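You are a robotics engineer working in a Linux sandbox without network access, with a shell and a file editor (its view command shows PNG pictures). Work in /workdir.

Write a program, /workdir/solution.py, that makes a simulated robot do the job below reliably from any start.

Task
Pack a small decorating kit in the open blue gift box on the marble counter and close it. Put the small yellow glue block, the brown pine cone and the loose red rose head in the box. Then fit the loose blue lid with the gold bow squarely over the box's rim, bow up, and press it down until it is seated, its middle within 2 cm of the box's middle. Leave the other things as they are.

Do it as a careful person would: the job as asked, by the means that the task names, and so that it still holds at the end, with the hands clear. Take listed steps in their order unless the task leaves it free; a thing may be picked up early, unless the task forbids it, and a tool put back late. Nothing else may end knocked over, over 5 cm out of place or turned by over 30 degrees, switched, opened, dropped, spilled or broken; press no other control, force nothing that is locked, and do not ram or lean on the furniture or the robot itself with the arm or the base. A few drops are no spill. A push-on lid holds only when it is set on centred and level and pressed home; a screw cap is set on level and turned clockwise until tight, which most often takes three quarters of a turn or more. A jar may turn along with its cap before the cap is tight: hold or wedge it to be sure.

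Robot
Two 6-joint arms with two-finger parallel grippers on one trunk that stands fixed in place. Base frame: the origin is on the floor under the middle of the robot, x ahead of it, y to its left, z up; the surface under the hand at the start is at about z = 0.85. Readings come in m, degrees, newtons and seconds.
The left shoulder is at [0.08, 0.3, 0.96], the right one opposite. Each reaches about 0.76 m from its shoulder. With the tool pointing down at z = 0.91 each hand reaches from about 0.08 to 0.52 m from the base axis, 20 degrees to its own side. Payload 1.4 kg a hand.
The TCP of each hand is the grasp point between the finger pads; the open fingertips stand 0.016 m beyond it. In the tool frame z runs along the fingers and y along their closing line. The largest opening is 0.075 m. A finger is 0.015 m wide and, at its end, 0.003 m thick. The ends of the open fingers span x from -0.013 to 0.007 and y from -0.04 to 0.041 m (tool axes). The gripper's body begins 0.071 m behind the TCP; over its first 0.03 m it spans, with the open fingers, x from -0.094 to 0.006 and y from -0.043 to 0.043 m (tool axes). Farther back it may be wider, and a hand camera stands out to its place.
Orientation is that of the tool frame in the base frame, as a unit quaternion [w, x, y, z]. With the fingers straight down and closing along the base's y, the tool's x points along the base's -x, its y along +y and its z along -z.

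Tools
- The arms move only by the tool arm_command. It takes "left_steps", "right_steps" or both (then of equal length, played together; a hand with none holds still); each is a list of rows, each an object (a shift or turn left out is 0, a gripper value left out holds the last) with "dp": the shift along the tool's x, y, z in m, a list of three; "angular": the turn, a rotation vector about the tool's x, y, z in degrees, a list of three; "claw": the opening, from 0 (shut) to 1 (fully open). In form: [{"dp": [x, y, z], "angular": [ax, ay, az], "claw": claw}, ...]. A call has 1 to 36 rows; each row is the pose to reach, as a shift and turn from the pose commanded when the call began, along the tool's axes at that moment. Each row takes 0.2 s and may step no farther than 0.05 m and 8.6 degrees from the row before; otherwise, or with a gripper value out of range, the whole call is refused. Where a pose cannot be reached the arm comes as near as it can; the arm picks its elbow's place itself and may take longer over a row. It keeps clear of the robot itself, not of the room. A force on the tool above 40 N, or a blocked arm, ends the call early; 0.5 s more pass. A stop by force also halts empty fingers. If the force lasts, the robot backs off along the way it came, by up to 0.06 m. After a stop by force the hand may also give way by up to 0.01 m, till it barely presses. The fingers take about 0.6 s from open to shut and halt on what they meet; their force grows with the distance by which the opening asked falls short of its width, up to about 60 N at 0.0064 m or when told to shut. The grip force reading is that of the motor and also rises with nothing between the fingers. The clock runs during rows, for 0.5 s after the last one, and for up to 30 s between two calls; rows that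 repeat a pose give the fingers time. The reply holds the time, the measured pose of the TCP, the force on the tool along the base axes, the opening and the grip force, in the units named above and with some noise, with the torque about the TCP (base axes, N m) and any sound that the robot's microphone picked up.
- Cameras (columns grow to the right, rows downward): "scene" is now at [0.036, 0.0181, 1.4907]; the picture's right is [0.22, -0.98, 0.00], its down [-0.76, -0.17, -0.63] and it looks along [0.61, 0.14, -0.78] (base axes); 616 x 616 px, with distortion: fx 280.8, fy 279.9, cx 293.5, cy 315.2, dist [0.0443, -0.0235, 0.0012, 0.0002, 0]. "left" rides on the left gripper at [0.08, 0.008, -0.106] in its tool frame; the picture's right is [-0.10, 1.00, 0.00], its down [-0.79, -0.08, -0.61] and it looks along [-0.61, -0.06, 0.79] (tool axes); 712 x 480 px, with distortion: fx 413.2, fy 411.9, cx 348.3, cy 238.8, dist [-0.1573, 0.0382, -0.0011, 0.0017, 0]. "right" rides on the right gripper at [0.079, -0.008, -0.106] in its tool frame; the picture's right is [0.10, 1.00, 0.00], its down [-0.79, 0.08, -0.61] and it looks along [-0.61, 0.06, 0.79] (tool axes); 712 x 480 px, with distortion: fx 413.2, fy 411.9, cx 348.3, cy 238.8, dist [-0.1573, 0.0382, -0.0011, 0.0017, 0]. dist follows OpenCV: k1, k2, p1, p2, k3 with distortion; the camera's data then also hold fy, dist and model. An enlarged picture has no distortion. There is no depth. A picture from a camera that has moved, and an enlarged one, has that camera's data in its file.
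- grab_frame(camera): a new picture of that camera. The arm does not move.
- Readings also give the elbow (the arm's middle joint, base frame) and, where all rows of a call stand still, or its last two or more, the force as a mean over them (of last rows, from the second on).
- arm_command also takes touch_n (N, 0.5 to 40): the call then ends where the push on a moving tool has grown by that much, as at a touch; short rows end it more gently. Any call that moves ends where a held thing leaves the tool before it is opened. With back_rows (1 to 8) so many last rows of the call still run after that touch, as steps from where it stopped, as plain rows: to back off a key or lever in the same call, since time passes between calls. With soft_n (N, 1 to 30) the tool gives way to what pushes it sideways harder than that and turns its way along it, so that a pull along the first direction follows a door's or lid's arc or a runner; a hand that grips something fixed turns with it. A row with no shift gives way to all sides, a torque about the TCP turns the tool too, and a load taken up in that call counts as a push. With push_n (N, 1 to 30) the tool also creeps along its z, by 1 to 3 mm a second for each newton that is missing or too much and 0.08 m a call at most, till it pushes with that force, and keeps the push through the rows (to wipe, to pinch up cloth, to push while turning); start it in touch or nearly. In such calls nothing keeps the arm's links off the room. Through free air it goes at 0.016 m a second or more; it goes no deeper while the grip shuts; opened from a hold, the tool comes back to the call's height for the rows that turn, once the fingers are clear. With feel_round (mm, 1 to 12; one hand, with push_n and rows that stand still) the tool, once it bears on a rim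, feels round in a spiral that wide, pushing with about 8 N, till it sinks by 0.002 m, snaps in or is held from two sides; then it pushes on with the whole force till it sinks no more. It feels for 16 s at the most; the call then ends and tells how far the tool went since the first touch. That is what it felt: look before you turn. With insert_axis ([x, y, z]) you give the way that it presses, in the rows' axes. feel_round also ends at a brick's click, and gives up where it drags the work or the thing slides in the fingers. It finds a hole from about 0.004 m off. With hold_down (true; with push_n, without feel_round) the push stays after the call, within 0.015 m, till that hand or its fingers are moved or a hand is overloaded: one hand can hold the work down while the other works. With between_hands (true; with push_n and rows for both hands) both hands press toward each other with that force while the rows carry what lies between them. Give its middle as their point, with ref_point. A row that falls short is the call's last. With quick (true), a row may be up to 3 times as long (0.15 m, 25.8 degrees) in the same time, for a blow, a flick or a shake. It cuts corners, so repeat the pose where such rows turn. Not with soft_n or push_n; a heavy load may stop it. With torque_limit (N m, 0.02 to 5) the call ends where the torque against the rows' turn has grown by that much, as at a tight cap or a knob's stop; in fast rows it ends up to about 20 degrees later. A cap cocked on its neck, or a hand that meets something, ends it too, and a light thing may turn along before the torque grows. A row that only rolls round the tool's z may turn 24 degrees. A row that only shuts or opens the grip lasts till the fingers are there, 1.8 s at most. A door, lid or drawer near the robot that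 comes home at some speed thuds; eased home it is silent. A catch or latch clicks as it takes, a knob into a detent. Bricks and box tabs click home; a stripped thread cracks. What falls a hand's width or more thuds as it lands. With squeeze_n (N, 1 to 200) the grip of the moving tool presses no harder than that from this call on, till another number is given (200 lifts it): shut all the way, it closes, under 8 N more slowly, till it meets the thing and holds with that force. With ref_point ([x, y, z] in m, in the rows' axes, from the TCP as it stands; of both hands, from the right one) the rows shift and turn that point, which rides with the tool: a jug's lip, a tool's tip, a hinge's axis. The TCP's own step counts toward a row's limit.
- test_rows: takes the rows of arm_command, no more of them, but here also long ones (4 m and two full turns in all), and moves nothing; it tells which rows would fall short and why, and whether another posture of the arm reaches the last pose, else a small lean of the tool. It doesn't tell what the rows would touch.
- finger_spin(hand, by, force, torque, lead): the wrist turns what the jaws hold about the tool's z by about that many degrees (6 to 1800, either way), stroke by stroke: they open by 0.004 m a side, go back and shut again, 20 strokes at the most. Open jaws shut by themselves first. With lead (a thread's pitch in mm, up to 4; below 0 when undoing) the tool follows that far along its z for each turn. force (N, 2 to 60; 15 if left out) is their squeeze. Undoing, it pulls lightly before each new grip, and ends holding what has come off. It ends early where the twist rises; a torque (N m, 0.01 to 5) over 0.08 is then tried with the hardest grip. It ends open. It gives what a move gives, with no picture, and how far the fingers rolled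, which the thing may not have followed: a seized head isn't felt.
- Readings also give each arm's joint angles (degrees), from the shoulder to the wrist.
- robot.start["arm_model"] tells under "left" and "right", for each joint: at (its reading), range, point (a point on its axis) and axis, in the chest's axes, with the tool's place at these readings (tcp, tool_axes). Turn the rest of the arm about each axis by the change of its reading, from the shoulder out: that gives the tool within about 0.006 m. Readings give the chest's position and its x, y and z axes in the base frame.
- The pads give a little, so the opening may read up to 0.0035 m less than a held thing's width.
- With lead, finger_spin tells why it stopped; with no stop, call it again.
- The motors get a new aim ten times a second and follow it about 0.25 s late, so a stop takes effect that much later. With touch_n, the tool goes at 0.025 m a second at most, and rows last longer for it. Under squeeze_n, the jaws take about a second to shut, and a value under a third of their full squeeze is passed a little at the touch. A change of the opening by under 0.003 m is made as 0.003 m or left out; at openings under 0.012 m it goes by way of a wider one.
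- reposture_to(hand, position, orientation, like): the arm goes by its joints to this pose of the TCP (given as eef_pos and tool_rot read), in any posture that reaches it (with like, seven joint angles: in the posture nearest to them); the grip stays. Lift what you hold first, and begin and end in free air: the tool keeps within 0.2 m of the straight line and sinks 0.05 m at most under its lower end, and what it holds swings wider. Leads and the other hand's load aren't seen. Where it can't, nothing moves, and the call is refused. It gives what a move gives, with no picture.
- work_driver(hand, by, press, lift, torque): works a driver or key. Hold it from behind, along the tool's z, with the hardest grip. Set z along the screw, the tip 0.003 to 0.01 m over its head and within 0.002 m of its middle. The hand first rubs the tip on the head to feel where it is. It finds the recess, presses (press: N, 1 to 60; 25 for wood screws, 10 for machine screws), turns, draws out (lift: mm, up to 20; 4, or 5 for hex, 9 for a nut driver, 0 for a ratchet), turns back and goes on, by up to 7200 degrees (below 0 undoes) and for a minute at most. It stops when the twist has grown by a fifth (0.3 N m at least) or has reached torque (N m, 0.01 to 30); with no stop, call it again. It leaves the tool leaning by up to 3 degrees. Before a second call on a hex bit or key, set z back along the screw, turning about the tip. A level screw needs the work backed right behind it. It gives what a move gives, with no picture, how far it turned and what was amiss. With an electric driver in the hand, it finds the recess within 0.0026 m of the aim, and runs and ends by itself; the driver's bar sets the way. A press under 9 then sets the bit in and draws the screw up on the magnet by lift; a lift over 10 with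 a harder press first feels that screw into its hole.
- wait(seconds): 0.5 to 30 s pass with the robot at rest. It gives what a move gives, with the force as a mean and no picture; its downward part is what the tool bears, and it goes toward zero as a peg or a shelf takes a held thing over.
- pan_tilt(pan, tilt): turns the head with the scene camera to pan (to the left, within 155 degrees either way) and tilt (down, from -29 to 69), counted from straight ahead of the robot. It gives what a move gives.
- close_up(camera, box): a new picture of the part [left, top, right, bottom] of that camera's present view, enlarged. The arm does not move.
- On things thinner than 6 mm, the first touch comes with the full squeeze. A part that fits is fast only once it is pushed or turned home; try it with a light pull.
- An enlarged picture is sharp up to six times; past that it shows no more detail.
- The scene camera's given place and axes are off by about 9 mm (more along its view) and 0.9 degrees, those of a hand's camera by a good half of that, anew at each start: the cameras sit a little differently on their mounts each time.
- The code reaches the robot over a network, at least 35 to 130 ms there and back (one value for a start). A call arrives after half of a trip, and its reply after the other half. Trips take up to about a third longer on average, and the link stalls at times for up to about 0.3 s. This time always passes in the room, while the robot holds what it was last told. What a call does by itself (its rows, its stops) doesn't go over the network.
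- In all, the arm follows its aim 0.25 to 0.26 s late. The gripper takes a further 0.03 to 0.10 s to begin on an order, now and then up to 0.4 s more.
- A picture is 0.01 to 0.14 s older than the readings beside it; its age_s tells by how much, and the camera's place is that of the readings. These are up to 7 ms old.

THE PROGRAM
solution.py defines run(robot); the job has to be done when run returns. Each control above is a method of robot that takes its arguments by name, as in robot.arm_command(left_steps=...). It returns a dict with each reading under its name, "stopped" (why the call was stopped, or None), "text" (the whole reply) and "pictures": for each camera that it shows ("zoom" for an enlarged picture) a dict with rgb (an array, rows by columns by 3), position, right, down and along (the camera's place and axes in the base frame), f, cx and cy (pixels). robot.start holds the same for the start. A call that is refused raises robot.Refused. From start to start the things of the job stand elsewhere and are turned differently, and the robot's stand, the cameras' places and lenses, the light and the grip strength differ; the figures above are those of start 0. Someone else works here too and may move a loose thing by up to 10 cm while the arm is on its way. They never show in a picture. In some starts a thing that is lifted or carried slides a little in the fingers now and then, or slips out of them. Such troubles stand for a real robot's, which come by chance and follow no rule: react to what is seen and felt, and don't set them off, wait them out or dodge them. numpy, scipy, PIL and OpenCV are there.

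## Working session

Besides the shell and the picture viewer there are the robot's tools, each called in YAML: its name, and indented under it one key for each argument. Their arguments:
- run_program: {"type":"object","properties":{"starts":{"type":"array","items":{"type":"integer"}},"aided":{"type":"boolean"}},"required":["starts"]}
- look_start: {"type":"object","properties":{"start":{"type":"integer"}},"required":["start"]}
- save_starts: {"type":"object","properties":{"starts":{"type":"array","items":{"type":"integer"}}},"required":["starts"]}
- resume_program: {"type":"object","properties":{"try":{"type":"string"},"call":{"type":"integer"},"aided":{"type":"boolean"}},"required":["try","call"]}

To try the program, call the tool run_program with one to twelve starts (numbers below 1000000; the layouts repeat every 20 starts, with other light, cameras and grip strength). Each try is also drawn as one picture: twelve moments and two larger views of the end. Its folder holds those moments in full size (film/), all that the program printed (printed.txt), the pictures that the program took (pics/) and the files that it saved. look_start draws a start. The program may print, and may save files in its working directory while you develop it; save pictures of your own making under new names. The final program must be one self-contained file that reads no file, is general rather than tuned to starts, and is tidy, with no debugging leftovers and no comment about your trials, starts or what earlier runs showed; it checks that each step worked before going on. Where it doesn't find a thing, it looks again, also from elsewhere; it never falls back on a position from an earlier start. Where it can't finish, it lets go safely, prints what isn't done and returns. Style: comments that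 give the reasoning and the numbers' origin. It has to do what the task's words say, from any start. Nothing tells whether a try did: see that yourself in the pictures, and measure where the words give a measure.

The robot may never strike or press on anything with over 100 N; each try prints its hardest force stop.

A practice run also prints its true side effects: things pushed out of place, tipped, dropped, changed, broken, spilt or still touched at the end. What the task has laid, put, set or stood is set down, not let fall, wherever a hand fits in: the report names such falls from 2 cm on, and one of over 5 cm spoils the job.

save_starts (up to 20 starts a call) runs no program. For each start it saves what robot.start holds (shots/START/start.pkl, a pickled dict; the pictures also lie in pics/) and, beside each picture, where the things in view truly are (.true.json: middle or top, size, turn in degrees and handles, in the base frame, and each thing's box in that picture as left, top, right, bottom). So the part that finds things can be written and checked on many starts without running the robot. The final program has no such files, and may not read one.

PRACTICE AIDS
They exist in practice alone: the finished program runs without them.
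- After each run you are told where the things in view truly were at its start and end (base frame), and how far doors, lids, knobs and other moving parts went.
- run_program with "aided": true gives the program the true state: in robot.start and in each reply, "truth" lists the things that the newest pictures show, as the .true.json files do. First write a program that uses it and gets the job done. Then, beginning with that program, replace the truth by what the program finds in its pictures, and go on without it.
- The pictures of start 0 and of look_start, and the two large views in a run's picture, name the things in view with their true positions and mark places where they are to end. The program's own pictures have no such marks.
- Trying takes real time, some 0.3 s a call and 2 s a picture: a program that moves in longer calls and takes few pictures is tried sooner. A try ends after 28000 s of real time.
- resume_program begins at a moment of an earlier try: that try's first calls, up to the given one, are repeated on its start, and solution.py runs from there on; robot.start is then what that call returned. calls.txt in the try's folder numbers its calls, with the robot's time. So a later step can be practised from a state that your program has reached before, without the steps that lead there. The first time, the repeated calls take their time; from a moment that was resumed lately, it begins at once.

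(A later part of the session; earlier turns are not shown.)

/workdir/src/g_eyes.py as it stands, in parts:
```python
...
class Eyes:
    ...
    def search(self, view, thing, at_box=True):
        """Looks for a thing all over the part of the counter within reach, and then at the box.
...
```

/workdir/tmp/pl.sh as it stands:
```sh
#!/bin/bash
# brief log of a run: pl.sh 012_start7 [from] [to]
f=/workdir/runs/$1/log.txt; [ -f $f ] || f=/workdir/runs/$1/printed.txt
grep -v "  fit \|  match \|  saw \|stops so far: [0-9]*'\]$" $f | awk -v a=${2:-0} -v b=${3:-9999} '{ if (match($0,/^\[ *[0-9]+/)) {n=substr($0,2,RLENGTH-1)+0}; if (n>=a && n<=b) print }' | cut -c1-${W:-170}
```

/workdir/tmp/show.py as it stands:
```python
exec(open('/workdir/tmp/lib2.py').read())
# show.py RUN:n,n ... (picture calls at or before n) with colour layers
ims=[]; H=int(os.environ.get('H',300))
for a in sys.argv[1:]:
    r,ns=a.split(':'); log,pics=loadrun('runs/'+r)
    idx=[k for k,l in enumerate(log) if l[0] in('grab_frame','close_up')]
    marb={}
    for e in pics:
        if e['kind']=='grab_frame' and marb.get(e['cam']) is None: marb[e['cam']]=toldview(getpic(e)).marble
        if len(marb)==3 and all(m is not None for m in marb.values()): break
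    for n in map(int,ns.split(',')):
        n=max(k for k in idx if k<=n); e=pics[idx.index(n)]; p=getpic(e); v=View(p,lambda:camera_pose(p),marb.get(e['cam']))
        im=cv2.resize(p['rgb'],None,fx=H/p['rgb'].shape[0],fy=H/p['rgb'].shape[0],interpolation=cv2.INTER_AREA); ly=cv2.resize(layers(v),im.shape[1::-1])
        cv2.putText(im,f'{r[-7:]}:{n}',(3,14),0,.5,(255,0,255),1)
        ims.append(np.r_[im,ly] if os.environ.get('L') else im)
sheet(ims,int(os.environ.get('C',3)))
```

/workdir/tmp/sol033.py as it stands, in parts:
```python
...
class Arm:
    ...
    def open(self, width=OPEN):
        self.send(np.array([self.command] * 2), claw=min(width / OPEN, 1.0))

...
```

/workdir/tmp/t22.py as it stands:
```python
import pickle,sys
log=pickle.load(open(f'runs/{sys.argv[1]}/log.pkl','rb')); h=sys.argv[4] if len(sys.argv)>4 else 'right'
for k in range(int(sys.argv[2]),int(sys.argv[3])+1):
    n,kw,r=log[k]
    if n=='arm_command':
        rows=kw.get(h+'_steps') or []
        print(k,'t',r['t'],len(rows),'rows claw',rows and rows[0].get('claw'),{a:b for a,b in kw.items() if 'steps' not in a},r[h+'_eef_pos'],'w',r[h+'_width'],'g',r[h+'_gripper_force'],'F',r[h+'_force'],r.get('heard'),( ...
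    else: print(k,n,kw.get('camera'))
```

run_program:
  starts: [27,40,41,42,44,45,46,47,48,49]
  aided: true

```text
start 27: the program ran to its end; ended at 532 s after 237 calls; force stops 0; side effects: rose head broken; picture: runs/033_start27/film.png
truly, at the start (base frame, m): glue block middle [0.426, -0.257, 0.861], turned 108.0 degrees; gift box middle [0.513, 0.001, 0.898], turned -15.0 degrees; pine cone middle [0.463, -0.16, 0.878], turned 138.0 degrees; rose head middle [0.559, -0.213, 0.867], turned -25.0 degrees; box lid middle [0.607, 0.201, 0.876], turned -98.0 degrees; fallen leaf middle [0.689, 0.057, 0.852], turned -90.0 degrees; fern bunch middle [0.57, -0.582, 0.894], turned -90.0 degrees; fallen leaf middle [0.74, 0.035, 0.852], turned -40.0 degrees
truly, at the end (base frame, m): gift box middle [0.517, -0.021, 0.898], turned -13.0 degrees; box lid middle [0.517, -0.022, 0.947], turned -13.0 degrees; rose petal middle [0.416, -0.613, 0.851], turned 110.0 degrees; fern bunch middle [0.57, -0.582, 0.894], turned -90.0 degrees; dye pail middle [0.529, -0.737, 0.925], turned -90.0 degrees; rose petal middle [0.672, 0.453, 0.852], turned -100.0 degrees
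truly, parts that move: blue tape dispenser roll turns from 0 (shut) to 360 (open) degrees: -0 at the start, -0 to -0 on the way, -0 at the end; blue small tape dispenser roll turns from 0 (shut) to 360 (open) degrees: -0 at the start, -0 to -0 on the way, -0 at the end
Mishap: the right arm stopped in row 9 (right hand): the held thing left the tool.
Mishap: the right arm stopped in row 6 (right hand): the held thing left the tool.
Mishap: the hand does not get down into the box.
Mishap: the hand does not get down into the box.
The kit is packed and the box is closed.

start 40: the program ran to its end; ended at 393 s after 177 calls; force stops 0; side effects: none; picture: runs/033_start40/film.png
truly, at the start (base frame, m): glue block middle [0.378, -0.189, 0.861], turned -106.0 degrees; gift box middle [0.434, 0.029, 0.898], turned -51.0 degrees; pine cone middle [0.533, -0.15, 0.878], turned 80.0 degrees; rose head middle [0.575, -0.233, 0.867], turned 114.0 degrees; box lid middle [0.483, 0.289, 0.876], turned 22.0 degrees; fern bunch middle [0.52, -0.582, 0.894], turned -90.0 degrees; rose petal middle [0.622, 0.453, 0.852], turned -100.0 degrees; fallen leaf middle [0.691, -0.059, 0.852], turned 60.0 degrees; fallen leaf middle [0.639, 0.057, 0.852], turned -90.0 degrees; fallen leaf middle [0.69, 0.035, 0.852], turned -40.0 degrees
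truly, at the end (base frame, m): gift box middle [0.442, 0.027, 0.898], turned -51.0 degrees; box lid middle [0.442, 0.027, 0.947], turned -50.0 degrees; rose petal middle [0.366, -0.613, 0.851], turned 110.0 degrees; fern bunch middle [0.52, -0.582, 0.894], turned -90.0 degrees; dye pail middle [0.479, -0.737, 0.925], turned -90.0 degrees; rose petal middle [0.622, 0.453, 0.852], turned -100.0 degrees
truly, parts that move: blue tape dispenser roll turns from 0 (shut) to 360 (open) degrees: -0 at the start, -0 to -0 on the way, -0 at the end; blue small tape dispenser roll turns from 0 (shut) to 360 (open) degrees: -0 at the start, -0 to -0 on the way, -0 at the end
Mishap: the glue block has moved.
The kit is packed and the box is closed.

start 41: the program ran to its end; ended at 370 s after 165 calls; force stops 0; side effects: none; picture: runs/033_start41/film.png
truly, at the start (base frame, m): glue block middle [0.42, -0.129, 0.861], turned -20.0 degrees; gift box middle [0.467, -0.007, 0.898], turned -175.0 degrees; pine cone middle [0.63, -0.172, 0.878], turned -174.0 degrees; rose head middle [0.51, -0.176, 0.867], turned -89.0 degrees; box lid middle [0.491, 0.21, 0.876], turned 47.0 degrees; fern bunch middle [0.57, -0.582, 0.894], turned -90.0 degrees; fallen leaf middle [0.689, 0.057, 0.852], turned -90.0 degrees; fallen leaf middle [0.741, -0.059, 0.852], turned 60.0 degrees; fallen leaf middle [0.74, 0.035, 0.852], turned -40.0 degrees
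truly, at the end (base frame, m): gift box middle [0.479, -0.012, 0.898], turned -173.0 degrees; box lid middle [0.479, -0.011, 0.947], turned -82.0 degrees; rose petal middle [0.416, -0.613, 0.851], turned 110.0 degrees; fern bunch middle [0.57, -0.582, 0.894], turned -90.0 degrees; dye pail middle [0.529, -0.737, 0.925], turned -90.0 degrees; rose petal middle [0.672, 0.453, 0.852], turned -100.0 degrees
truly, parts that move: blue tape dispenser roll turns from 0 (shut) to 360 (open) degrees: -0 at the start, -0 to -0 on the way, -0 at the end; blue small tape dispenser roll turns from 0 (shut) to 360 (open) degrees: -0 at the start, -0 to -0 on the way, -0 at the end
The kit is packed and the box is closed.

start 42: the program ran to its end; ended at 402 s after 177 calls; force stops 0; side effects: none; picture: runs/033_start42/film.png
truly, at the start (base frame, m): glue block middle [0.559, -0.182, 0.861], turned 152.0 degrees; gift box middle [0.485, 0.016, 0.898], turned -100.0 degrees; pine cone middle [0.623, -0.073, 0.878], turned -19.0 degrees; rose head middle [0.486, -0.205, 0.867], turned -35.0 degrees; box lid middle [0.594, 0.344, 0.876], turned 147.0 degrees; fern bunch middle [0.57, -0.532, 0.894], turned -90.0 degrees; rose petal middle [0.672, 0.503, 0.852], turned -100.0 degrees; fallen leaf middle [0.689, 0.107, 0.852], turned -90.0 degrees; fallen leaf middle [0.74, 0.085, 0.852], turned -40.0 degrees; dye pail middle [0.529, -0.687, 0.925], turned -90.0 degrees
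truly, at the end (base frame, m): gift box middle [0.492, 0.007, 0.898], turned -100.0 degrees; box lid middle [0.492, 0.007, 0.947], turned 170.0 degrees; rose petal middle [0.416, -0.563, 0.851], turned 110.0 degrees; fern bunch middle [0.57, -0.532, 0.894], turned -90.0 degrees; dye pail middle [0.529, -0.687, 0.925], turned -90.0 degrees; bouquet in orange paper middle [0.126, -0.812, 1.093], turned -90.0 degrees; rose petal middle [0.672, 0.503, 0.852], turned -100.0 degrees
truly, parts that move: blue small tape dispenser roll turns from 0 (shut) to 360 (open) degrees: -0 at the start, -0 to -0 on the way, -0 at the end; blue tape dispenser roll turns from 0 (shut) to 360 (open) degrees: -0 at the start, -0 to -0 on the way, -0 at the end
Mishap: the glue block has moved.
Mishap: the lid has moved.
The kit is packed and the box is closed.

start 44: the program ran to its end; ended at 356 s after 158 calls; force stops 0; side effects: none; picture: runs/033_start44/film.png
truly, at the start (base frame, m): glue block middle [0.418, -0.082, 0.861], turned -52.0 degrees; gift box middle [0.482, 0.073, 0.898], turned 36.0 degrees; pine cone middle [0.539, -0.125, 0.878], turned 107.0 degrees; rose head middle [0.607, -0.204, 0.867], turned 18.0 degrees; box lid middle [0.48, 0.363, 0.876], turned -116.0 degrees; fern bunch middle [0.57, -0.532, 0.894], turned -90.0 degrees; rose petal middle [0.672, 0.503, 0.852], turned -100.0 degrees; fallen leaf middle [0.689, 0.107, 0.852], turned -90.0 degrees
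truly, at the end (base frame, m): gift box middle [0.49, 0.071, 0.898], turned 36.0 degrees; box lid middle [0.491, 0.071, 0.947], turned 126.0 degrees; rose petal middle [0.416, -0.563, 0.851], turned 110.0 degrees; fern bunch middle [0.57, -0.532, 0.894], turned -90.0 degrees; dye pail middle [0.529, -0.687, 0.925], turned -90.0 degrees; bouquet in orange paper middle [0.126, -0.812, 1.093], turned -90.0 degrees; rose petal middle [0.672, 0.503, 0.852], turned -100.0 degrees
truly, parts that move: blue tape dispenser roll turns from 0 (shut) to 360 (open) degrees: -0 at the start, -0 to -0 on the way, -0 at the end; blue small tape dispenser roll turns from 0 (shut) to 360 (open) degrees: -0 at the start, -0 to -0 on the way, -0 at the end
Mishap: the right arm stopped in row 3 (right hand): the held thing left the tool.
The kit is packed and the box is closed.

start 45: the program ran to its end; ended at 420 s after 186 calls; force stops 0; side effects: none; picture: runs/033_start45/film.png
truly, at the start (base frame, m): glue block middle [0.372, -0.147, 0.861], turned 164.0 degrees; gift box middle [0.55, 0.035, 0.898], turned -8.0 degrees; pine cone middle [0.554, -0.168, 0.878], turned -7.0 degrees; rose head middle [0.465, -0.1, 0.867], turned 134.0 degrees; box lid middle [0.469, 0.336, 0.876], turned 87.0 degrees; fern bunch middle [0.52, -0.532, 0.894], turned -90.0 degrees; rose petal middle [0.622, 0.503, 0.852], turned -100.0 degrees; dye pail middle [0.479, -0.687, 0.925], turned -90.0 degrees; fallen leaf middle [0.691, -0.009, 0.852], turned 60.0 degrees
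truly, at the end (base frame, m): gift box middle [0.559, 0.025, 0.898], turned -7.0 degrees; box lid middle [0.559, 0.024, 0.947], turned -7.0 degrees; rose petal middle [0.366, -0.563, 0.851], turned 110.0 degrees; fern bunch middle [0.52, -0.532, 0.894], turned -90.0 degrees; dye pail middle [0.479, -0.687, 0.925], turned -90.0 degrees; rose petal middle [0.622, 0.503, 0.852], turned -100.0 degrees
truly, parts that move: blue small tape dispenser roll turns from 0 (shut) to 360 (open) degrees: -0 at the start, -0 to -0 on the way, -0 at the end; blue tape dispenser roll turns from 0 (shut) to 360 (open) degrees: -0 at the start, -0 to -0 on the way, -0 at the end
Mishap: the right arm stopped in row 4 (right hand): the held thing left the tool.
The kit is packed and the box is closed.

start 46: the program ran to its end; ended at 517 s after 203 calls; force stops 0; side effects: rose head broken; picture: runs/033_start46/film.png
truly, at the start (base frame, m): glue block middle [0.54, -0.125, 0.861], turned -68.0 degrees; gift box middle [0.457, 0.101, 0.898], turned -119.0 degrees; pine cone middle [0.58, -0.192, 0.878], turned -79.0 degrees; rose head middle [0.397, -0.078, 0.867], turned -38.0 degrees; box lid middle [0.568, 0.289, 0.876], turned 176.0 degrees; fern bunch middle [0.52, -0.532, 0.894], turned -90.0 degrees; rose petal middle [0.622, 0.503, 0.852], turned -100.0 degrees; fallen leaf middle [0.639, 0.107, 0.852], turned -90.0 degrees; fallen leaf middle [0.69, 0.085, 0.852], turned -40.0 degrees; tape dispenser middle [0.804, 0.278, 0.893], turned -86.0 degrees; blue tape dispenser roll middle [0.806, 0.255, 0.921], turned to -0.0 degrees (shut 0.0, open 360.0); fallen leaf middle [0.691, -0.009, 0.852], turned 60.0 degrees; rose petal middle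 [0.763, 0.066, 0.851], turned -30.0 degrees
truly, at the end (base frame, m): gift box middle [0.466, 0.102, 0.898], turned -120.0 degrees; box lid middle [0.466, 0.102, 0.947], turned 150.0 degrees; rose petal middle [0.366, -0.563, 0.851], turned 110.0 degrees; fern bunch middle [0.52, -0.532, 0.894], turned -90.0 degrees; dye pail middle [0.479, -0.687, 0.925], turned -90.0 degrees; rose petal middle [0.622, 0.503, 0.852], turned -100.0 degrees
truly, parts that move: blue tape dispenser roll turns from 0 (shut) to 360 (open) degrees: -0 at the start, -0 to -0 on the way, -0 at the end; blue small tape dispenser roll turns from 0 (shut) to 360 (open) degrees: -0 at the start, -0 to -0 on the way, -0 at the end
Mishap: the right arm stopped in row 15 (right hand): the held thing left the tool.
Mishap: the left arm stopped in row 5 (left hand): the held thing left the tool.
The kit is packed and the box is closed.

start 47: the program ran to its end; ended at 358 s after 172 calls; force stops 0; side effects: none; picture: runs/033_start47/film.png
truly, at the start (base frame, m): glue block middle [0.426, -0.257, 0.861], turned 108.0 degrees; gift box middle [0.513, 0.001, 0.898], turned -15.0 degrees; pine cone middle [0.463, -0.16, 0.878], turned 138.0 degrees; rose head middle [0.559, -0.213, 0.867], turned -25.0 degrees; box lid middle [0.607, 0.201, 0.876], turned -98.0 degrees; fallen leaf middle [0.689, 0.057, 0.852], turned -90.0 degrees; fern bunch middle [0.57, -0.582, 0.894], turned -90.0 degrees; fallen leaf middle [0.74, 0.035, 0.852], turned -40.0 degrees
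truly, at the end (base frame, m): gift box middle [0.523, 0.004, 0.898], turned -15.0 degrees; box lid middle [0.522, 0.004, 0.947], turned -15.0 degrees; rose petal middle [0.416, -0.613, 0.851], turned 110.0 degrees; fern bunch middle [0.57, -0.582, 0.894], turned -90.0 degrees; dye pail middle [0.529, -0.737, 0.925], turned -90.0 degrees; rose petal middle [0.672, 0.453, 0.852], turned -100.0 degrees
truly, parts that move: blue tape dispenser roll turns from 0 (shut) to 360 (open) degrees: -0 at the start, -0 to -0 on the way, -0 at the end; blue small tape dispenser roll turns from 0 (shut) to 360 (open) degrees: -0 at the start, -0 to -0 on the way, -0 at the end
The kit is packed and the box is closed.

start 48: the program ran to its end; ended at 444 s after 204 calls; force stops 0; side effects: none; picture: runs/033_start48/film.png
truly, at the start (base frame, m): glue block middle [0.369, 0.007, 0.861], turned -39.0 degrees; gift box middle [0.581, 0.001, 0.898], turned 94.0 degrees; pine cone middle [0.605, -0.156, 0.878], turned -53.0 degrees; rose head middle [0.514, -0.202, 0.867], turned 159.0 degrees; box lid middle [0.488, 0.329, 0.876], turned 161.0 degrees; fern bunch middle [0.52, -0.532, 0.894], turned -90.0 degrees; rose petal middle [0.622, 0.503, 0.852], turned -100.0 degrees; fallen leaf middle [0.639, 0.107, 0.852], turned -90.0 degrees; fallen leaf middle [0.69, 0.085, 0.852], turned -40.0 degrees; tape dispenser middle [0.804, 0.278, 0.893], turned -86.0 degrees; blue tape dispenser roll middle [0.806, 0.255, 0.921], turned to -0.0 degrees (shut 0.0, open 360.0); rose petal middle [0.763, 0.066, 0.851], turned -30.0 degrees
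truly, at the end (base frame, m): gift box middle [0.591, 0.006, 0.898], turned 94.0 degrees; pine cone middle [0.615, -0.023, 0.882], turned -67.0 degrees; box lid middle [0.59, 0.006, 0.947], turned 4.0 degrees; rose petal middle [0.366, -0.563, 0.851], turned 110.0 degrees; fern bunch middle [0.52, -0.532, 0.894], turned -90.0 degrees; dye pail middle [0.479, -0.687, 0.925], turned -90.0 degrees; rose petal middle [0.622, 0.503, 0.852], turned -100.0 degrees
truly, parts that move: blue tape dispenser roll turns from 0 (shut) to 360 (open) degrees: -0 at the start, -0 to -0 on the way, -0 at the end; blue small tape dispenser roll turns from 0 (shut) to 360 (open) degrees: -0 at the start, -0 to -0 on the way, -0 at the end
Mishap: the right arm stopped in row 4 (right hand): the held thing left the tool.
Mishap: the right arm stopped in row 5 (right hand): the held thing left the tool.
The rose head went into the box, but is not to be seen there.
Mishap: the lid is not seen in the hand.
Mishap: the lid is not seen in the hand.
Mishap: the lid is not seen in the hand.
The kit is packed and the box is closed.

start 49: the program ran to its end; ended at 394 s after 175 calls; force stops 0; side effects: none; picture: runs/033_start49/film.png
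truly, at the start (base frame, m): glue block middle [0.504, -0.216, 0.861], turned -85.0 degrees; gift box middle [0.554, -0.068, 0.898], turned -84.0 degrees; pine cone middle [0.589, -0.219, 0.878], turned -135.0 degrees; rose head middle [0.427, -0.156, 0.867], turned -157.0 degrees; box lid middle [0.474, 0.282, 0.876], turned 65.0 degrees; fern bunch middle [0.52, -0.582, 0.894], turned -90.0 degrees; fallen leaf middle [0.639, 0.057, 0.852], turned -90.0 degrees; fallen leaf middle [0.69, 0.035, 0.852], turned -40.0 degrees
truly, at the end (base frame, m): gift box middle [0.565, -0.073, 0.898], turned -84.0 degrees; box lid middle [0.565, -0.072, 0.947], turned -84.0 degrees; rose petal middle [0.366, -0.613, 0.851], turned 110.0 degrees; fern bunch middle [0.52, -0.582, 0.894], turned -90.0 degrees; dye pail middle [0.479, -0.737, 0.925], turned -90.0 degrees; rose petal middle [0.622, 0.453, 0.852], turned -100.0 degrees
truly, parts that move: blue small tape dispenser roll turns from 0 (shut) to 360 (open) degrees: -0 at the start, -0 to -0 on the way, -0 at the end; blue tape dispenser roll turns from 0 (shut) to 360 (open) degrees: -0 at the start, -0 to -0 on the way, -0 at the end
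The kit is packed and the box is closed.
```

```bash
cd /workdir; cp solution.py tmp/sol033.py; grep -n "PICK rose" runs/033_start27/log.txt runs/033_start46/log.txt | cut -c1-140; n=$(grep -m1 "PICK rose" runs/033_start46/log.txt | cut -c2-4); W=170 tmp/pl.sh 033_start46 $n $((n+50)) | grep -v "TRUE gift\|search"
```

```text
runs/033_start27/log.txt:316:[150 sz] PICK rose head Rose right cost 0.2 0.6 width 75 tilt 19
runs/033_start46/log.txt:291:[125 sz] PICK rose head Rose right cost 0.9 4.1 width 73 tilt 16
[125 sz] PICK rose head Rose right cost 0.9 4.1 width 73 tilt 16
[129 sz]     TRUE rose head ([0.397, -0.078, 0.867], -38.0, 0, [0.85, 0.885]) est-true [ 7.2 -2.7  0. ]
[132 sz]     TRUE rose head ([0.397, -0.078, 0.867], -38.0, 0, [0.85, 0.885]) est-true [ 7.3 -2.7  0. ]
[133 sz]   err [ 0.8  0.9  1.1 -0.2 -2.5  0.1]
[133 sz]   err [ 0.8  0.9  1.1 -0.2 -2.5  0.1]
[135 sz]   width 32.8 0.9
[138 sz]     TRUE rose head ([0.457, -0.078, 0.992], -43.0, 2, [0.974, 1.009]) est-true [ 6.2 -2.6 -0.9]
[138 sz] DROP rose head cost 3.3 uv [-36.3  35. ] turn/tip/bank [-62.   -1.4  13.8] fall 7 tilt 26
[142 sz]   err [-0.   1.  -1.5 -4.9  0.4  3.5]
[143 sz]   err [ 0.6 -0.6  3.1  6.3 -3.1  3.9] [-0.7, -2.0, 0.3] 32.8
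[144 sz]   err [ 0.3 -2.3 -2.3 -4.7  5.2 -0.7] [-4.7, -5.3, -1.8] 32.8
[145 sz]   err [ 0.9  0.1  1.4  7.9 -4.6  5.5] [-2.7, -2.3, 0.1] 25.7
[146 sz]   err [ -1.7  -2.3  -6.4 -14.5  10.6  -1.3] [1.8, 2.9, 1.6] 25.7
[147 sz]     TRUE rose head ([0.447, 0.152, 0.872], -80.0, 17, [0.848, 0.896]) est-true [ 0.3 -2.4 11. ]
[152 sz]     TRUE rose head ([0.442, 0.153, 0.871], -82.0, 34, [0.843, 0.899]) est-true [6.3 0.8 0. ]
[164 r] PEEK right 18 14
[170 sz] LID plans [(np.float64(0.2), 'left', array([18.9,  1.3, -0.1]), False), (np.float64(337.5), 'right', array([63. ,  1.2, 28.2]), False)]
[173 sz]     TRUE lid ([0.568, 0.289, 0.876], 176.0, 0, [0.85, 0.902]) est-true [  2.5   2.1 -11.2]
```

```bash
cd /workdir; n=$(grep -m1 "PICK rose" runs/033_start27/log.txt | cut -c2-4); W=170 tmp/pl.sh 033_start27 $n $((n+90)) | grep -v "TRUE gift\|search" | head -70
```

```text
[150 sz] PICK rose head Rose right cost 0.2 0.6 width 75 tilt 19
[153 sz]     TRUE rose head ([0.559, -0.213, 0.867], -25.0, 0, [0.85, 0.885]) est-true [12.4 -2.2  0. ]
[156 sz]     TRUE rose head ([0.559, -0.213, 0.867], -25.0, 0, [0.85, 0.885]) est-true [12.4 -2.2  0. ]
[157 sz]   err [-0.9 -0.2 -1.3  1.5  7.3  3.3]
[157 sz]   err [-0.9 -0.2 -1.3  1.5  7.3  3.3]
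[161 sz]   width 25.1 6.2
[164 sz]     TRUE rose head ([0.538, -0.22, 0.997], -26.0, 9, [0.976, 1.019]) est-true [ 9.5  2.1 -0.1]
[164 sz] DROP rose head cost 0.4 uv [-24.    2.7] turn/tip/bank [-42.5  -1.7   5.3] fall 0 tilt 19
[168 sz]   err [ 0.5  0.1  7.2  7.3 -6.4  2.9]
[169 sz]   err [  2.6   1.5   6.1  13.2 -14.5   4.8] [-1.8, -0.7, -0.8] 25.1
[170 sz]   err [ 0.  -0.8 -2.8 -6.5  2.1  4. ] [1.7, 0.5, 0.8] 25.1
[171 sz]   err [ 0.3 -0.7 -0.7  4.7  4.   1.6] [6.0, 3.3, 1.6] 25.1
[172 sz]   err [-0.7 -0.2 -2.3 -4.   5.6  3.4] [3.1, 1.0, 1.6] 25.1
[173 sz]     TRUE rose head ([0.488, 0.01, 0.872], -44.0, 4, [0.853, 0.891]) est-true [11.   3.8  0.2]
[178 sz]     TRUE rose head ([0.489, 0.008, 0.871], -42.0, 1, [0.853, 0.889]) est-true [9.8 7.5 0. ]
[190 r] PEEK right 24 21
[195 sz] LID plans [(np.float64(4.4), 'left', array([40.3, -0.2, 35.5]), False), (np.float64(247.4), 'right', array([ 63. ,   1.2, -43. ]), False)]
[201 sz] LID plans [(np.float64(3.7), 'left', array([38.8,  0.1, 33.1]), False), (np.float64(247.2), 'right', array([ 63. ,   0.7, -43. ]), False)]
[204 sz]     TRUE lid ([0.607, 0.201, 0.876], -98.0, 0, [0.85, 0.902]) est-true [  2.7   4.5 -11.2]
[210 sz]   width 17.0 42.8
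[213 sz]     TRUE lid ([0.609, 0.2, 0.925], -62.0, 0, [0.898, 0.951]) est-true [  1.5   2.4 -11.4]
[213 sz]   held vs plan [ -1.1  -0.4  -0.  -23.    8.5 -35.8]
[213 sz] FIT costs [  89.9    0.   740.4 1152.6]
[216 sz]   rel [ 0.5  1.5 50.6  0.1  0.5  0.2] TRUE [ 2.   2.  49.5] 1.0 1
[219 sz]   rel [-0.7  0.6 48.4  0.3  0.5  0. ] TRUE [ 1.   1.  46.5] 0.0 1
[222 sz]   rel [-6.1  9.6 50.9 -7.4 -4.2 -0. ] TRUE [-7.  13.  49.5] 1.0 9
[223 sz]   err [ 2.1 -1.2  2.  -0.7 -6.8 -1.4]
[224 sz]   err [  3.1  -3.4   1.7 -12.4 -18.2  -0.1]
[225 sz]   err [ 2.9 -3.4  2.4 -9.9 -9.3  0.3]
[226 sz]   err [  2.9  -2.6   0.8 -10.  -16.5   1.1]
[227 sz]   err [  2.4  -1.8   0.8  -1.6 -11.7   1.1]
[228 sz]   err [ 2.2 -1.9 -1.9 -5.1 -7.  -0.2]
[229 sz]   err [  3.2  -1.2   2.6  -8.7 -13.1   3.1]
[230 sz] REPLY stopped in row 9 (left hand): the arm was blocked; the commanded pose is now the measured one ['stops so far: 1', 'stopped in row 9 (left hand): the arm wa
[235 sz]     TRUE lid ([0.517, -0.022, 0.947], -13.0, 0, [0.921, 0.973]) est-true [  2.7   6.7 -10. ]
[237 sz] real time 1151 s
[237 sz] real time 1151 s
```

```bash
cd /workdir; python tmp/t22.py 033_start27 157 163 right | cut -c1-200; python tmp/t22.py 033_start46 133 148 right | cut -c1-200; cat tmp/grips.py | head -30; cat tmp/t38.py | head -30; H=330 C=4 python tmp/show.py 033_start27:155,156,163,164 033_start46:131,137,141,147
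```

```text
157 t 383.8 10 rows claw None {} [0.5615, -0.2152, 0.8714] w 0.0745 g 0.0 F [-6.7, -2.1, -0.6] None 
158 t 387.9 3 rows claw 0.0 {'squeeze_n': 1.0} [0.5633, -0.2141, 0.8694] w 0.0319 g 13.0 F [0.8, 0.1, 0.9] None 
159 t 389.5 3 rows claw None {} [0.5633, -0.2142, 0.8695] w 0.0273 g 1.8 F [2.2, -0.2, 1.4] None 
160 t 391.2 3 rows claw None {} [0.5634, -0.2145, 0.8695] w 0.0248 g 6.0 F [5.1, 0.7, 1.4] None 
161 t 392.4 3 rows claw None {} [0.5633, -0.2139, 0.8695] w 0.0251 g 6.2 F [4.0, -0.4, 1.1] None 
162 t 396.9 15 rows claw None {} [0.5395, -0.2161, 0.9982] w 0.0251 g 6.0 F [-3.4, -0.5, -3.4] None 
163 grab_frame right
133 t 388.1 9 rows claw None {} [0.3963, -0.0867, 0.8746] w 0.0746 g 0.0 F [2.8, 1.4, 1.5] None 
134 t 392.1 3 rows claw 0.0 {'squeeze_n': 1.0} [0.396, -0.0864, 0.8742] w 0.0328 g 0.9 F [-0.5, -1.7, 1.6] None 
135 t 393.3 3 rows claw None {} [0.396, -0.0864, 0.8741] w 0.0328 g 0.9 F [-0.3, -0.6, 0.9] None 
136 t 397.6 16 rows claw None {} [0.4539, -0.0834, 0.9983] w 0.0328 g 1.3 F [-5.2, -2.2, -3.6] None 
137 grab_frame right
138 close_up scene
139 t 406.5 14 rows claw None {} [0.4378, 0.114, 1.0079] w 0.0328 g 0.6 F [-0.8, -1.7, 0.0] None 
140 grab_frame right
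141 close_up scene
142 t 409.5 8 rows claw None {} [0.4372, 0.1212, 0.9642] w 0.0328 g 1.2 F [0.3, -0.8, 1.4] None 
143 t 411.7 8 rows claw None {} [0.4363, 0.1286, 0.9219] w 0.0328 g 0.7 F [-0.7, -2.0, 0.3] None 
144 t 413.3 5 rows claw None {} [0.4373, 0.1359, 0.9102] w 0.0328 g 1.4 F [-4.7, -5.3, -1.8] None 
145 t 415.8 5 rows claw None {} [0.4378, 0.1396, 0.8927] w 0.0257 g 13.7 F [-2.7, -2.3, 0.1] None 
146 t 417.9 4 rows claw None {} [0.4413, 0.1472, 0.8887] w 0.0257 g 6.0 F [1.8, 2.9, 1.6] None 
147 close_up scene
148 t 419.2 2 rows claw 0.47600000000000003 {} [0.4412, 0.1473, 0.8886] w 0.0356 g 0.0 F [1.4, -0.1, 1.3] None 
import re,glob,sys
for f in sorted(glob.glob(f'/workdir/runs/{sys.argv[1]}*/log.txt')):
    out=[]
    for l in open(f):
        if m:=re.search(r'PICK (\w+) \w+ (\w+) (\w).*tilt (\d+)',l): cur=f'{m[2]}(t{m[4]})'
        elif 'LID plans' in l: cur='Lid'
        elif m:=re.search(r'  width ([\d.]+) ([\d.]+)',l): out.append(f'{cur} {m[1]}/{float(m[2]):.0f}')
        elif m:=re.search(r'LOST .*\[.* ([\d.]+) *\]',l): out[-1]+=f' LOST@{float(m[1])-850:.0f}'
    print(f[14:-8],'; '.join(o for o in out if len(sys.argv)<3 or sys.argv[2] in o))
import pickle,glob,re,os
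# all rose shuts: widths and forces
for d in sorted(glob.glob('/workdir/runs/01[2-9]*')+glob.glob('/workdir/runs/0[2-9]*')):
    if not os.path.exists(d+'/log.pkl'): continue
    log=pickle.load(open(d+'/log.pkl','rb')); out=[]; prev=None; yaw=None
    for k,(n,kw,r) in enumerate(log):
        if n=='arm_command' and kw.get('squeeze_n',99)<5:
            h='right' if 'right_steps' in kw else 'left'
            out.append('%s%.1f/%.1f'%('' if prev==k-1 else '| %d(%g,%s) '%(k,kw['squeeze_n'],h[0]),r[h+'_width']*1000,r[h+'_gripper_force'])); prev=k
    if out: print(d[14:],' '.join(out))
```

View /workdir/tmp/m.png

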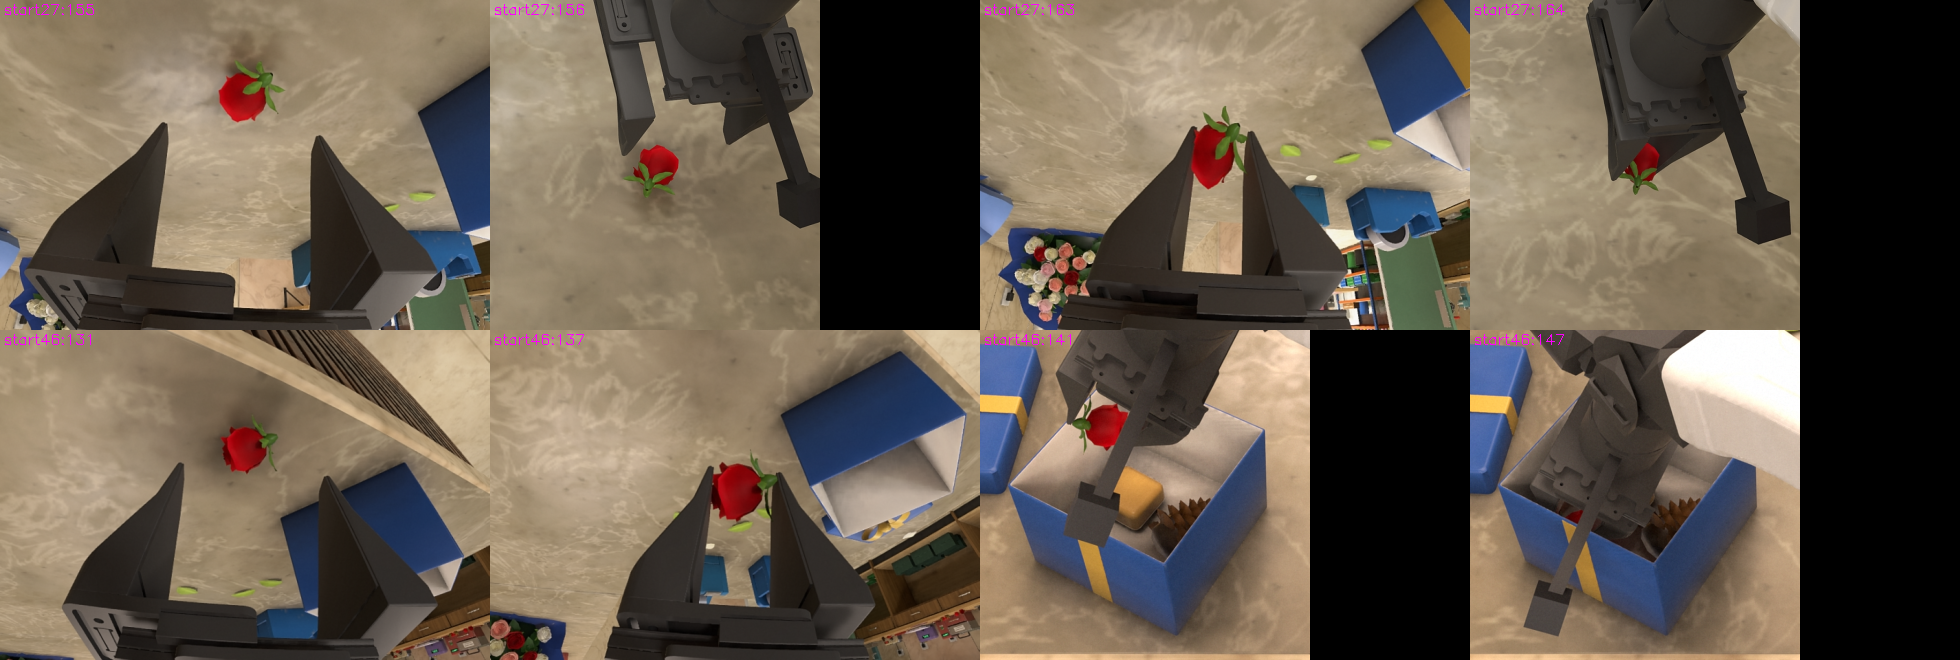

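```bash
cd /workdir; cat > tmp/t50.py <<'E'
import pickle,glob,re,os,sys,numpy as np
from scipy.spatial.transform import Rotation
rows=[]
for d in sorted(glob.glob('/workdir/runs/01[5-9]*')+glob.glob('/workdir/runs/0[2-9]*')):
    if not os.path.exists(d+'/log.pkl') or (len(sys.argv)>1 and not re.search(sys.argv[1],d)): continue
    log=pickle.load(open(d+'/log.pkl','rb')); T=None; fresh=False
    for k,(n,kw,r) in enumerate(log):
        for t in r.get('truth') or []:
            if t['name']=='rose head': T=t; fresh=True
        if n=='arm_command' and kw.get('squeeze_n',99)<2.5 and T and fresh:
            h='right' if 'right_steps' in kw else 'left'
            if kw[h+'_steps'][0].get('claw')!=0: continue
            fresh=False
            R=Rotation.from_quat(np.roll(r[h+'_tool_rot'],-1)).as_matrix(); y=np.degrees(np.arctan2(R[1,1],R[0,1]))
            a=abs((y-T['yaw']+90)%180-90); seq=[]
            for n2,kw2,r2 in log[k:]:
                if n2!='arm_command' or h+'_steps' not in kw2: continue
                if (kw2[h+'_steps'][0].get('claw') or 0)>0: break
                seq.append((r2[h+'_width']*1000,r2[h+'_gripper_force']))
            s=np.array(seq); rows.append((a,d[14:].replace('start',''),k,kw['squeeze_n'],T['tilt'],s[0,0],s[0,1],s[-1,0],s[-1,1],len(s)))
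for r in sorted(rows): print('%3.0f %-7s %3d sq%g tilt%2d first %.1f/%.1f last %.1f/%.1f n%d'%r)
E
python tmp/t50.py | awk '{printf "%s%s", $0, (NR%2? "   |  ":"\n")}'; cat tmp/rose_test.py
```

```text
  0 033_45  118 sq1 tilt 0 first 32.9/3.7 last 32.9/3.5 n9   |    1 031_33   75 sq1 tilt 0 first 37.6/0.5 last 37.6/0.7 n2
  2 031_26  104 sq1 tilt 0 first 33.6/1.9 last 33.6/1.8 n2   |    2 031_33   72 sq1 tilt 0 first 37.6/0.5 last 37.6/0.8 n2
  2 031_33   78 sq1 tilt 0 first 36.8/1.7 last 36.8/0.5 n2   |    3 015_17  125 sq2 tilt 0 first 35.2/1.2 last 35.2/1.3 n9
  3 015_17  126 sq2 tilt 0 first 35.2/1.6 last 35.2/1.3 n8   |    4 031_26   98 sq1 tilt 0 first 35.2/1.6 last 35.2/0.9 n2
  4 031_26  101 sq1 tilt 1 first 31.6/4.0 last 31.6/4.2 n2   |    8 031_22   51 sq1 tilt 0 first 36.4/0.4 last 36.4/0.7 n2
  8 031_22   54 sq1 tilt 0 first 32.6/3.1 last 32.6/3.7 n2   |    8 031_22   57 sq1 tilt 0 first 36.9/0.5 last 36.9/0.6 n2
 10 032_37  120 sq1 tilt 0 first 35.1/0.9 last 35.1/0.6 n9   |   13 016_30   93 sq2 tilt 1 first 31.7/4.5 last 31.7/4.5 n9
 13 016_30   94 sq2 tilt 1 first 31.7/5.1 last 31.7/4.5 n8   |   15 016_25   89 sq2 tilt 0 first 32.4/1.6 last 32.5/2.1 n9
 15 016_25   90 sq2 tilt 0 first 32.5/2.4 last 32.5/2.1 n8   |   15 032_20   96 sq1 tilt 0 first 31.9/2.0 last 31.9/2.4 n9
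 16 033_41  104 sq1 tilt 0 first 36.0/0.6 last 36.0/0.8 n9   |   17 033_40  104 sq1 tilt 0 first 34.5/0.6 last 31.1/2.8 n9
 17 016_17  127 sq2 tilt15 first 30.8/3.7 last 30.8/4.0 n8   |   17 016_17  103 sq2 tilt 1 first 30.8/4.0 last 30.8/4.0 n24
 17 016_17  104 sq2 tilt 1 first 30.8/4.1 last 30.8/4.0 n23   |   17 016_17  116 sq2 tilt 3 first 30.8/4.4 last 30.8/4.0 n15
 18 031_22   96 sq1 tilt 0 first 32.8/2.2 last 32.8/1.7 n2   |   19 031_26   54 sq1 tilt 0 first 34.2/1.0 last 34.2/0.6 n2
 21 031_26   57 sq1 tilt 1 first 31.6/1.7 last 31.6/1.9 n2   |   21 031_8    52 sq1 tilt 0 first 34.7/1.1 last 34.7/0.9 n2
 21 031_8    55 sq1 tilt 0 first 33.8/1.2 last 33.8/1.2 n2   |   21 031_8    58 sq1 tilt 0 first 32.4/1.4 last 32.4/2.4 n2
 22 031_22   99 sq1 tilt 0 first 31.2/2.2 last 31.2/2.3 n2   |   22 031_22  102 sq1 tilt 1 first 30.7/4.7 last 30.4/2.9 n2
 22 031_26   31 sq1 tilt 0 first 33.2/1.6 last 33.2/0.8 n2   |   22 031_26   39 sq1 tilt 1 first 31.4/1.0 last 31.4/1.5 n2
 22 031_26   34 sq1 tilt 0 first 34.8/1.3 last 27.6/5.7 n4   |   22 031_26   60 sq1 tilt 1 first 29.8/3.6 last 29.6/3.4 n2
 24 016_26  129 sq2 tilt 2 first 29.2/4.3 last 29.2/4.4 n8   |   24 016_26  128 sq2 tilt 2 first 29.2/4.6 last 29.2/4.4 n9
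 25 033_46  134 sq1 tilt 0 first 32.8/0.9 last 25.7/6.0 n9   |   25 031_8    97 sq1 tilt 0 first 31.7/2.7 last 31.7/2.4 n2
 26 032_38   92 sq1 tilt11 first 32.8/0.9 last 32.8/0.5 n9   |   26 031_8   100 sq1 tilt 0 first 31.3/2.0 last 31.3/1.9 n2
 27 032_22  155 sq1 tilt 0 first 30.2/3.0 last 30.2/3.3 n9   |   31 031_4    82 sq1 tilt 0 first 31.6/2.5 last 31.6/3.3 n2
 31 031_22   33 sq1 tilt 1 first 30.2/3.5 last 30.2/3.7 n2   |   31 031_22   36 sq1 tilt 1 first 30.8/3.4 last 30.8/2.9 n2
 32 031_8    94 sq1 tilt 0 first 33.6/1.7 last 33.6/1.5 n2   |   33 031_4    74 sq1 tilt 0 first 31.0/14.6 last 29.6/5.2 n3
 33 031_4    78 sq1 tilt 0 first 35.4/0.9 last 31.0/3.1 n3   |   34 031_22   30 sq1 tilt 1 first 33.3/1.8 last 33.3/1.1 n2
 35 033_42   96 sq1 tilt 0 first 32.2/1.5 last 31.9/1.6 n9   |   39 031_15   51 sq1 tilt34 first 36.8/2.0 last 36.8/1.5 n2
 41 031_15   54 sq1 tilt34 first 37.0/1.0 last 37.0/0.9 n2   |   42 031_15   57 sq1 tilt34 first 36.8/0.4 last 36.8/0.8 n2
 44 031_15   78 sq1 tilt34 first 38.0/0.7 last 38.0/0.8 n2   |   44 031_33   36 sq1 tilt 0 first 32.8/2.3 last 32.8/2.5 n2
 45 031_33   33 sq1 tilt 0 first 34.4/1.5 last 34.4/1.5 n2   |   45 031_33   30 sq1 tilt 0 first 34.2/1.4 last 34.2/1.4 n2
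 48 032_24   90 sq1 tilt 0 first 36.7/1.0 last 33.0/2.9 n9   |   50 015_8   112 sq2 tilt 2 first 34.7/3.8 last 34.7/3.9 n9
 50 015_8   113 sq2 tilt 2 first 34.7/4.0 last 34.7/3.9 n8   |   50 031_26   78 sq1 tilt 0 first 33.8/2.8 last 33.8/3.1 n2
 50 031_26   81 sq1 tilt 0 first 37.8/0.4 last 37.8/0.8 n2   |   52 031_26   75 sq1 tilt 1 first 37.6/1.3 last 37.6/1.0 n2
 53 015_7   108 sq2 tilt 2 first 31.4/4.3 last 31.4/3.1 n9   |   53 015_7   109 sq2 tilt 2 first 31.4/4.6 last 31.4/3.1 n8
 54 031_33   95 sq1 tilt 0 first 34.2/0.8 last 34.2/1.7 n2   |   54 031_33   98 sq1 tilt 0 first 34.4/1.5 last 34.4/1.3 n2
 54 031_33  101 sq1 tilt 0 first 35.6/0.9 last 35.6/1.2 n2   |   56 033_27  158 sq1 tilt 1 first 31.9/13.0 last 25.1/6.3 n11
 58 015_15  156 sq2 tilt 0 first 32.8/1.5 last 0.0/19.0 n9   |   58 015_15  157 sq2 tilt 0 first 32.8/1.4 last 0.0/19.0 n8
 58 031_8    36 sq1 tilt 0 first 38.6/0.7 last 38.6/0.7 n2   |   59 033_47   96 sq1 tilt 1 first 36.1/0.8 last 31.5/2.9 n9
 59 031_8    30 sq1 tilt 0 first 34.3/3.6 last 34.3/2.7 n2   |   59 031_8    33 sq1 tilt 0 first 37.5/1.3 last 37.5/1.5 n2
 60 031_15   75 sq1 tilt34 first 40.0/2.8 last 40.0/2.7 n2   |   61 031_33   51 sq1 tilt 0 first 35.0/1.3 last 35.0/1.2 n2
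 61 031_15   72 sq1 tilt32 first 43.8/0.2 last 43.8/0.4 n2   |   62 031_33   54 sq1 tilt 0 first 35.2/0.9 last 35.2/1.0 n2
 62 031_33   57 sq1 tilt 1 first 34.4/1.0 last 34.4/1.2 n2   |   66 033_49   98 sq1 tilt 0 first 36.0/1.0 last 31.7/0.9 n9
 66 016_7   175 sq2 tilt71 first 0.0/23.4 last 0.0/23.9 n4   |   66 016_7   176 sq2 tilt71 first 0.0/24.8 last 0.0/23.9 n3
 67 033_48   89 sq1 tilt 8 first 22.3/1.0 last 0.0/6.1 n15   |   68 015_0   136 sq2 tilt 1 first 33.4/4.4 last 33.1/3.7 n9
 68 015_0   137 sq2 tilt 1 first 33.4/4.6 last 33.1/3.7 n8   |   68 033_48   92 sq1 tilt11 first 18.3/0.3 last 0.0/6.1 n12
 68 033_48  104 sq1 tilt 0 first 0.0/5.9 last 0.0/6.1 n4   |   70 031_22   75 sq1 tilt 0 first 34.8/2.7 last 34.8/2.9 n2
 70 031_22   78 sq1 tilt 0 first 38.0/0.5 last 38.0/1.5 n2   |   70 031_22   81 sq1 tilt 0 first 36.4/1.7 last 36.4/2.1 n2
 73 032_28  128 sq1 tilt 3 first 23.6/2.3 last 23.6/2.6 n9   |   75 016_7   190 sq2 tilt71 first 31.9/4.8 last 31.9/4.1 n9
 75 016_7   191 sq2 tilt71 first 31.9/4.8 last 31.9/4.1 n8   |   79 016_29  107 sq2 tilt77 first 0.8/0.0 last 0.8/0.0 n2
 79 016_29  108 sq2 tilt77 first 0.8/0.0 last 0.8/0.0 n1   |   79 032_39   89 sq1 tilt 4 first 27.2/1.1 last 27.2/1.5 n9
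 80 031_4    56 sq1 tilt 0 first 33.3/1.4 last 33.3/1.7 n2   |   80 031_4    59 sq1 tilt 0 first 34.8/0.4 last 34.8/14.6 n2
 81 016_4   105 sq2 tilt 5 first 22.6/3.6 last 22.6/3.2 n9   |   81 016_4   106 sq2 tilt 5 first 22.6/2.7 last 22.6/3.2 n8
 81 031_15   96 sq1 tilt34 first 36.0/1.3 last 36.0/1.6 n2   |   81 031_15   99 sq1 tilt34 first 34.4/3.0 last 34.4/2.9 n2
 81 031_4    36 sq1 tilt 0 first 27.8/2.5 last 27.8/2.5 n2   |   81 033_44   95 sq1 tilt 3 first 21.1/2.2 last 21.1/1.8 n9
 82 031_4    30 sq1 tilt 0 first 29.3/0.9 last 29.3/1.6 n2   |   82 033_44   92 sq1 tilt 1 first 25.0/0.8 last 21.1/1.8 n12
 82 031_4    52 sq1 tilt 1 first 33.9/0.6 last 29.9/4.3 n3   |   83 031_4    33 sq1 tilt 0 first 30.2/0.3 last 30.2/0.8 n2
 83 031_15   93 sq1 tilt34 first 36.2/1.0 last 36.2/1.3 n2   |   83 032_27  123 sq1 tilt 1 first 22.1/16.1 last 22.4/5.5 n9
 83 016_7   172 sq2 tilt 0 first 30.2/0.8 last 0.0/23.9 n7   |   83 016_7   173 sq2 tilt 0 first 30.2/1.5 last 0.0/23.9 n6
 84 031_4   102 sq1 tilt 0 first 31.9/0.8 last 31.9/0.7 n2   |   84 031_4   105 sq1 tilt 0 first 31.0/1.0 last 31.0/1.5 n2
 84 031_4    99 sq1 tilt 0 first 29.0/2.5 last 29.0/2.6 n2   |   84 016_32  116 sq2 tilt 1 first 27.3/7.4 last 24.1/6.0 n10
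 84 016_32  117 sq2 tilt 2 first 23.8/5.9 last 24.1/6.0 n9   |   84 016_32  118 sq2 tilt 2 first 24.1/5.9 last 24.1/6.0 n8
 85 031_15   33 sq1 tilt34 first 36.0/0.9 last 36.0/0.9 n2   |   86 031_8    76 sq1 tilt 1 first 34.3/0.6 last 34.3/1.3 n2
 86 031_15   36 sq1 tilt34 first 33.6/2.9 last 33.6/3.0 n2   |   86 015_15  165 sq2 tilt 0 first 0.0/18.8 last 0.0/19.0 n4
 86 015_15  166 sq2 tilt 0 first 0.0/18.4 last 0.0/19.0 n3   |   86 031_15   30 sq1 tilt12 first 27.6/2.7 last 27.4/2.3 n2
 87 032_35   92 sq1 tilt 0 first 29.3/2.2 last 29.3/1.5 n9   |   87 016_29   97 sq2 tilt 0 first 31.7/3.8 last 0.8/0.0 n8
 87 016_29   98 sq2 tilt 0 first 31.7/3.9 last 0.8/0.0 n7   |   87 031_8    73 sq1 tilt 0 first 33.1/1.0 last 33.1/0.7 n2
 88 032_31  110 sq1 tilt 1 first 31.2/3.5 last 31.2/4.4 n9   |   90 031_8    79 sq1 tilt 1 first 32.7/4.0 last 32.7/3.7 n2

def run(robot):
    robot = Logged(robot); job = Job(robot); job.begin()
    arm, item = job.right, job.items[2]; job.ready(arm); out = []
    rnd = np.random.default_rng(1)
    for n in range(4):
        job.park(*job.arms) if n and not job.check(arm, item) else None
        job.require(item); pl = job.planner(arm); want = [0, 0.7, -0.7, 0.3][n]
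        ranges = [(-1.9, 1.9), (-0.3, 0.95), (-item.bank, item.bank), (0.052, OPEN)] + pl.WAY_RANGES
        best, c = cheapest(lambda *v: pl.picks(item, *v)[1] + 10 * (v[0] - want) ** 2 + 20 * (v[2] - [0, .2, -.2, 0][n]) ** 2, ranges, 30)
        way = pl.picks(item, *best[:, None])[0][0]; planned = item.pose
        job.travel(arm, way[-1]); job.check(arm, item)
        arm.go(shifted(way, (item.pose - planned)[:3, 3])[:2:-1], 0.015, claw=best[3] / OPEN); job.check(arm, item)
        way = shifted(way, (item.pose - planned)[:3, 3])
        arm.go(way[2::-1], 0.01); arm.settle(way[0])
        for k in range(3):
            arm.shut(1.0); out.append("%.0f/%.0f" % (arm.width * 1000, arm.grip)); arm.open(best[3] - 0.0007 * k)
        arm.go(way[1:], 0.015); arm.open()
    print(*out); robot.save()
```

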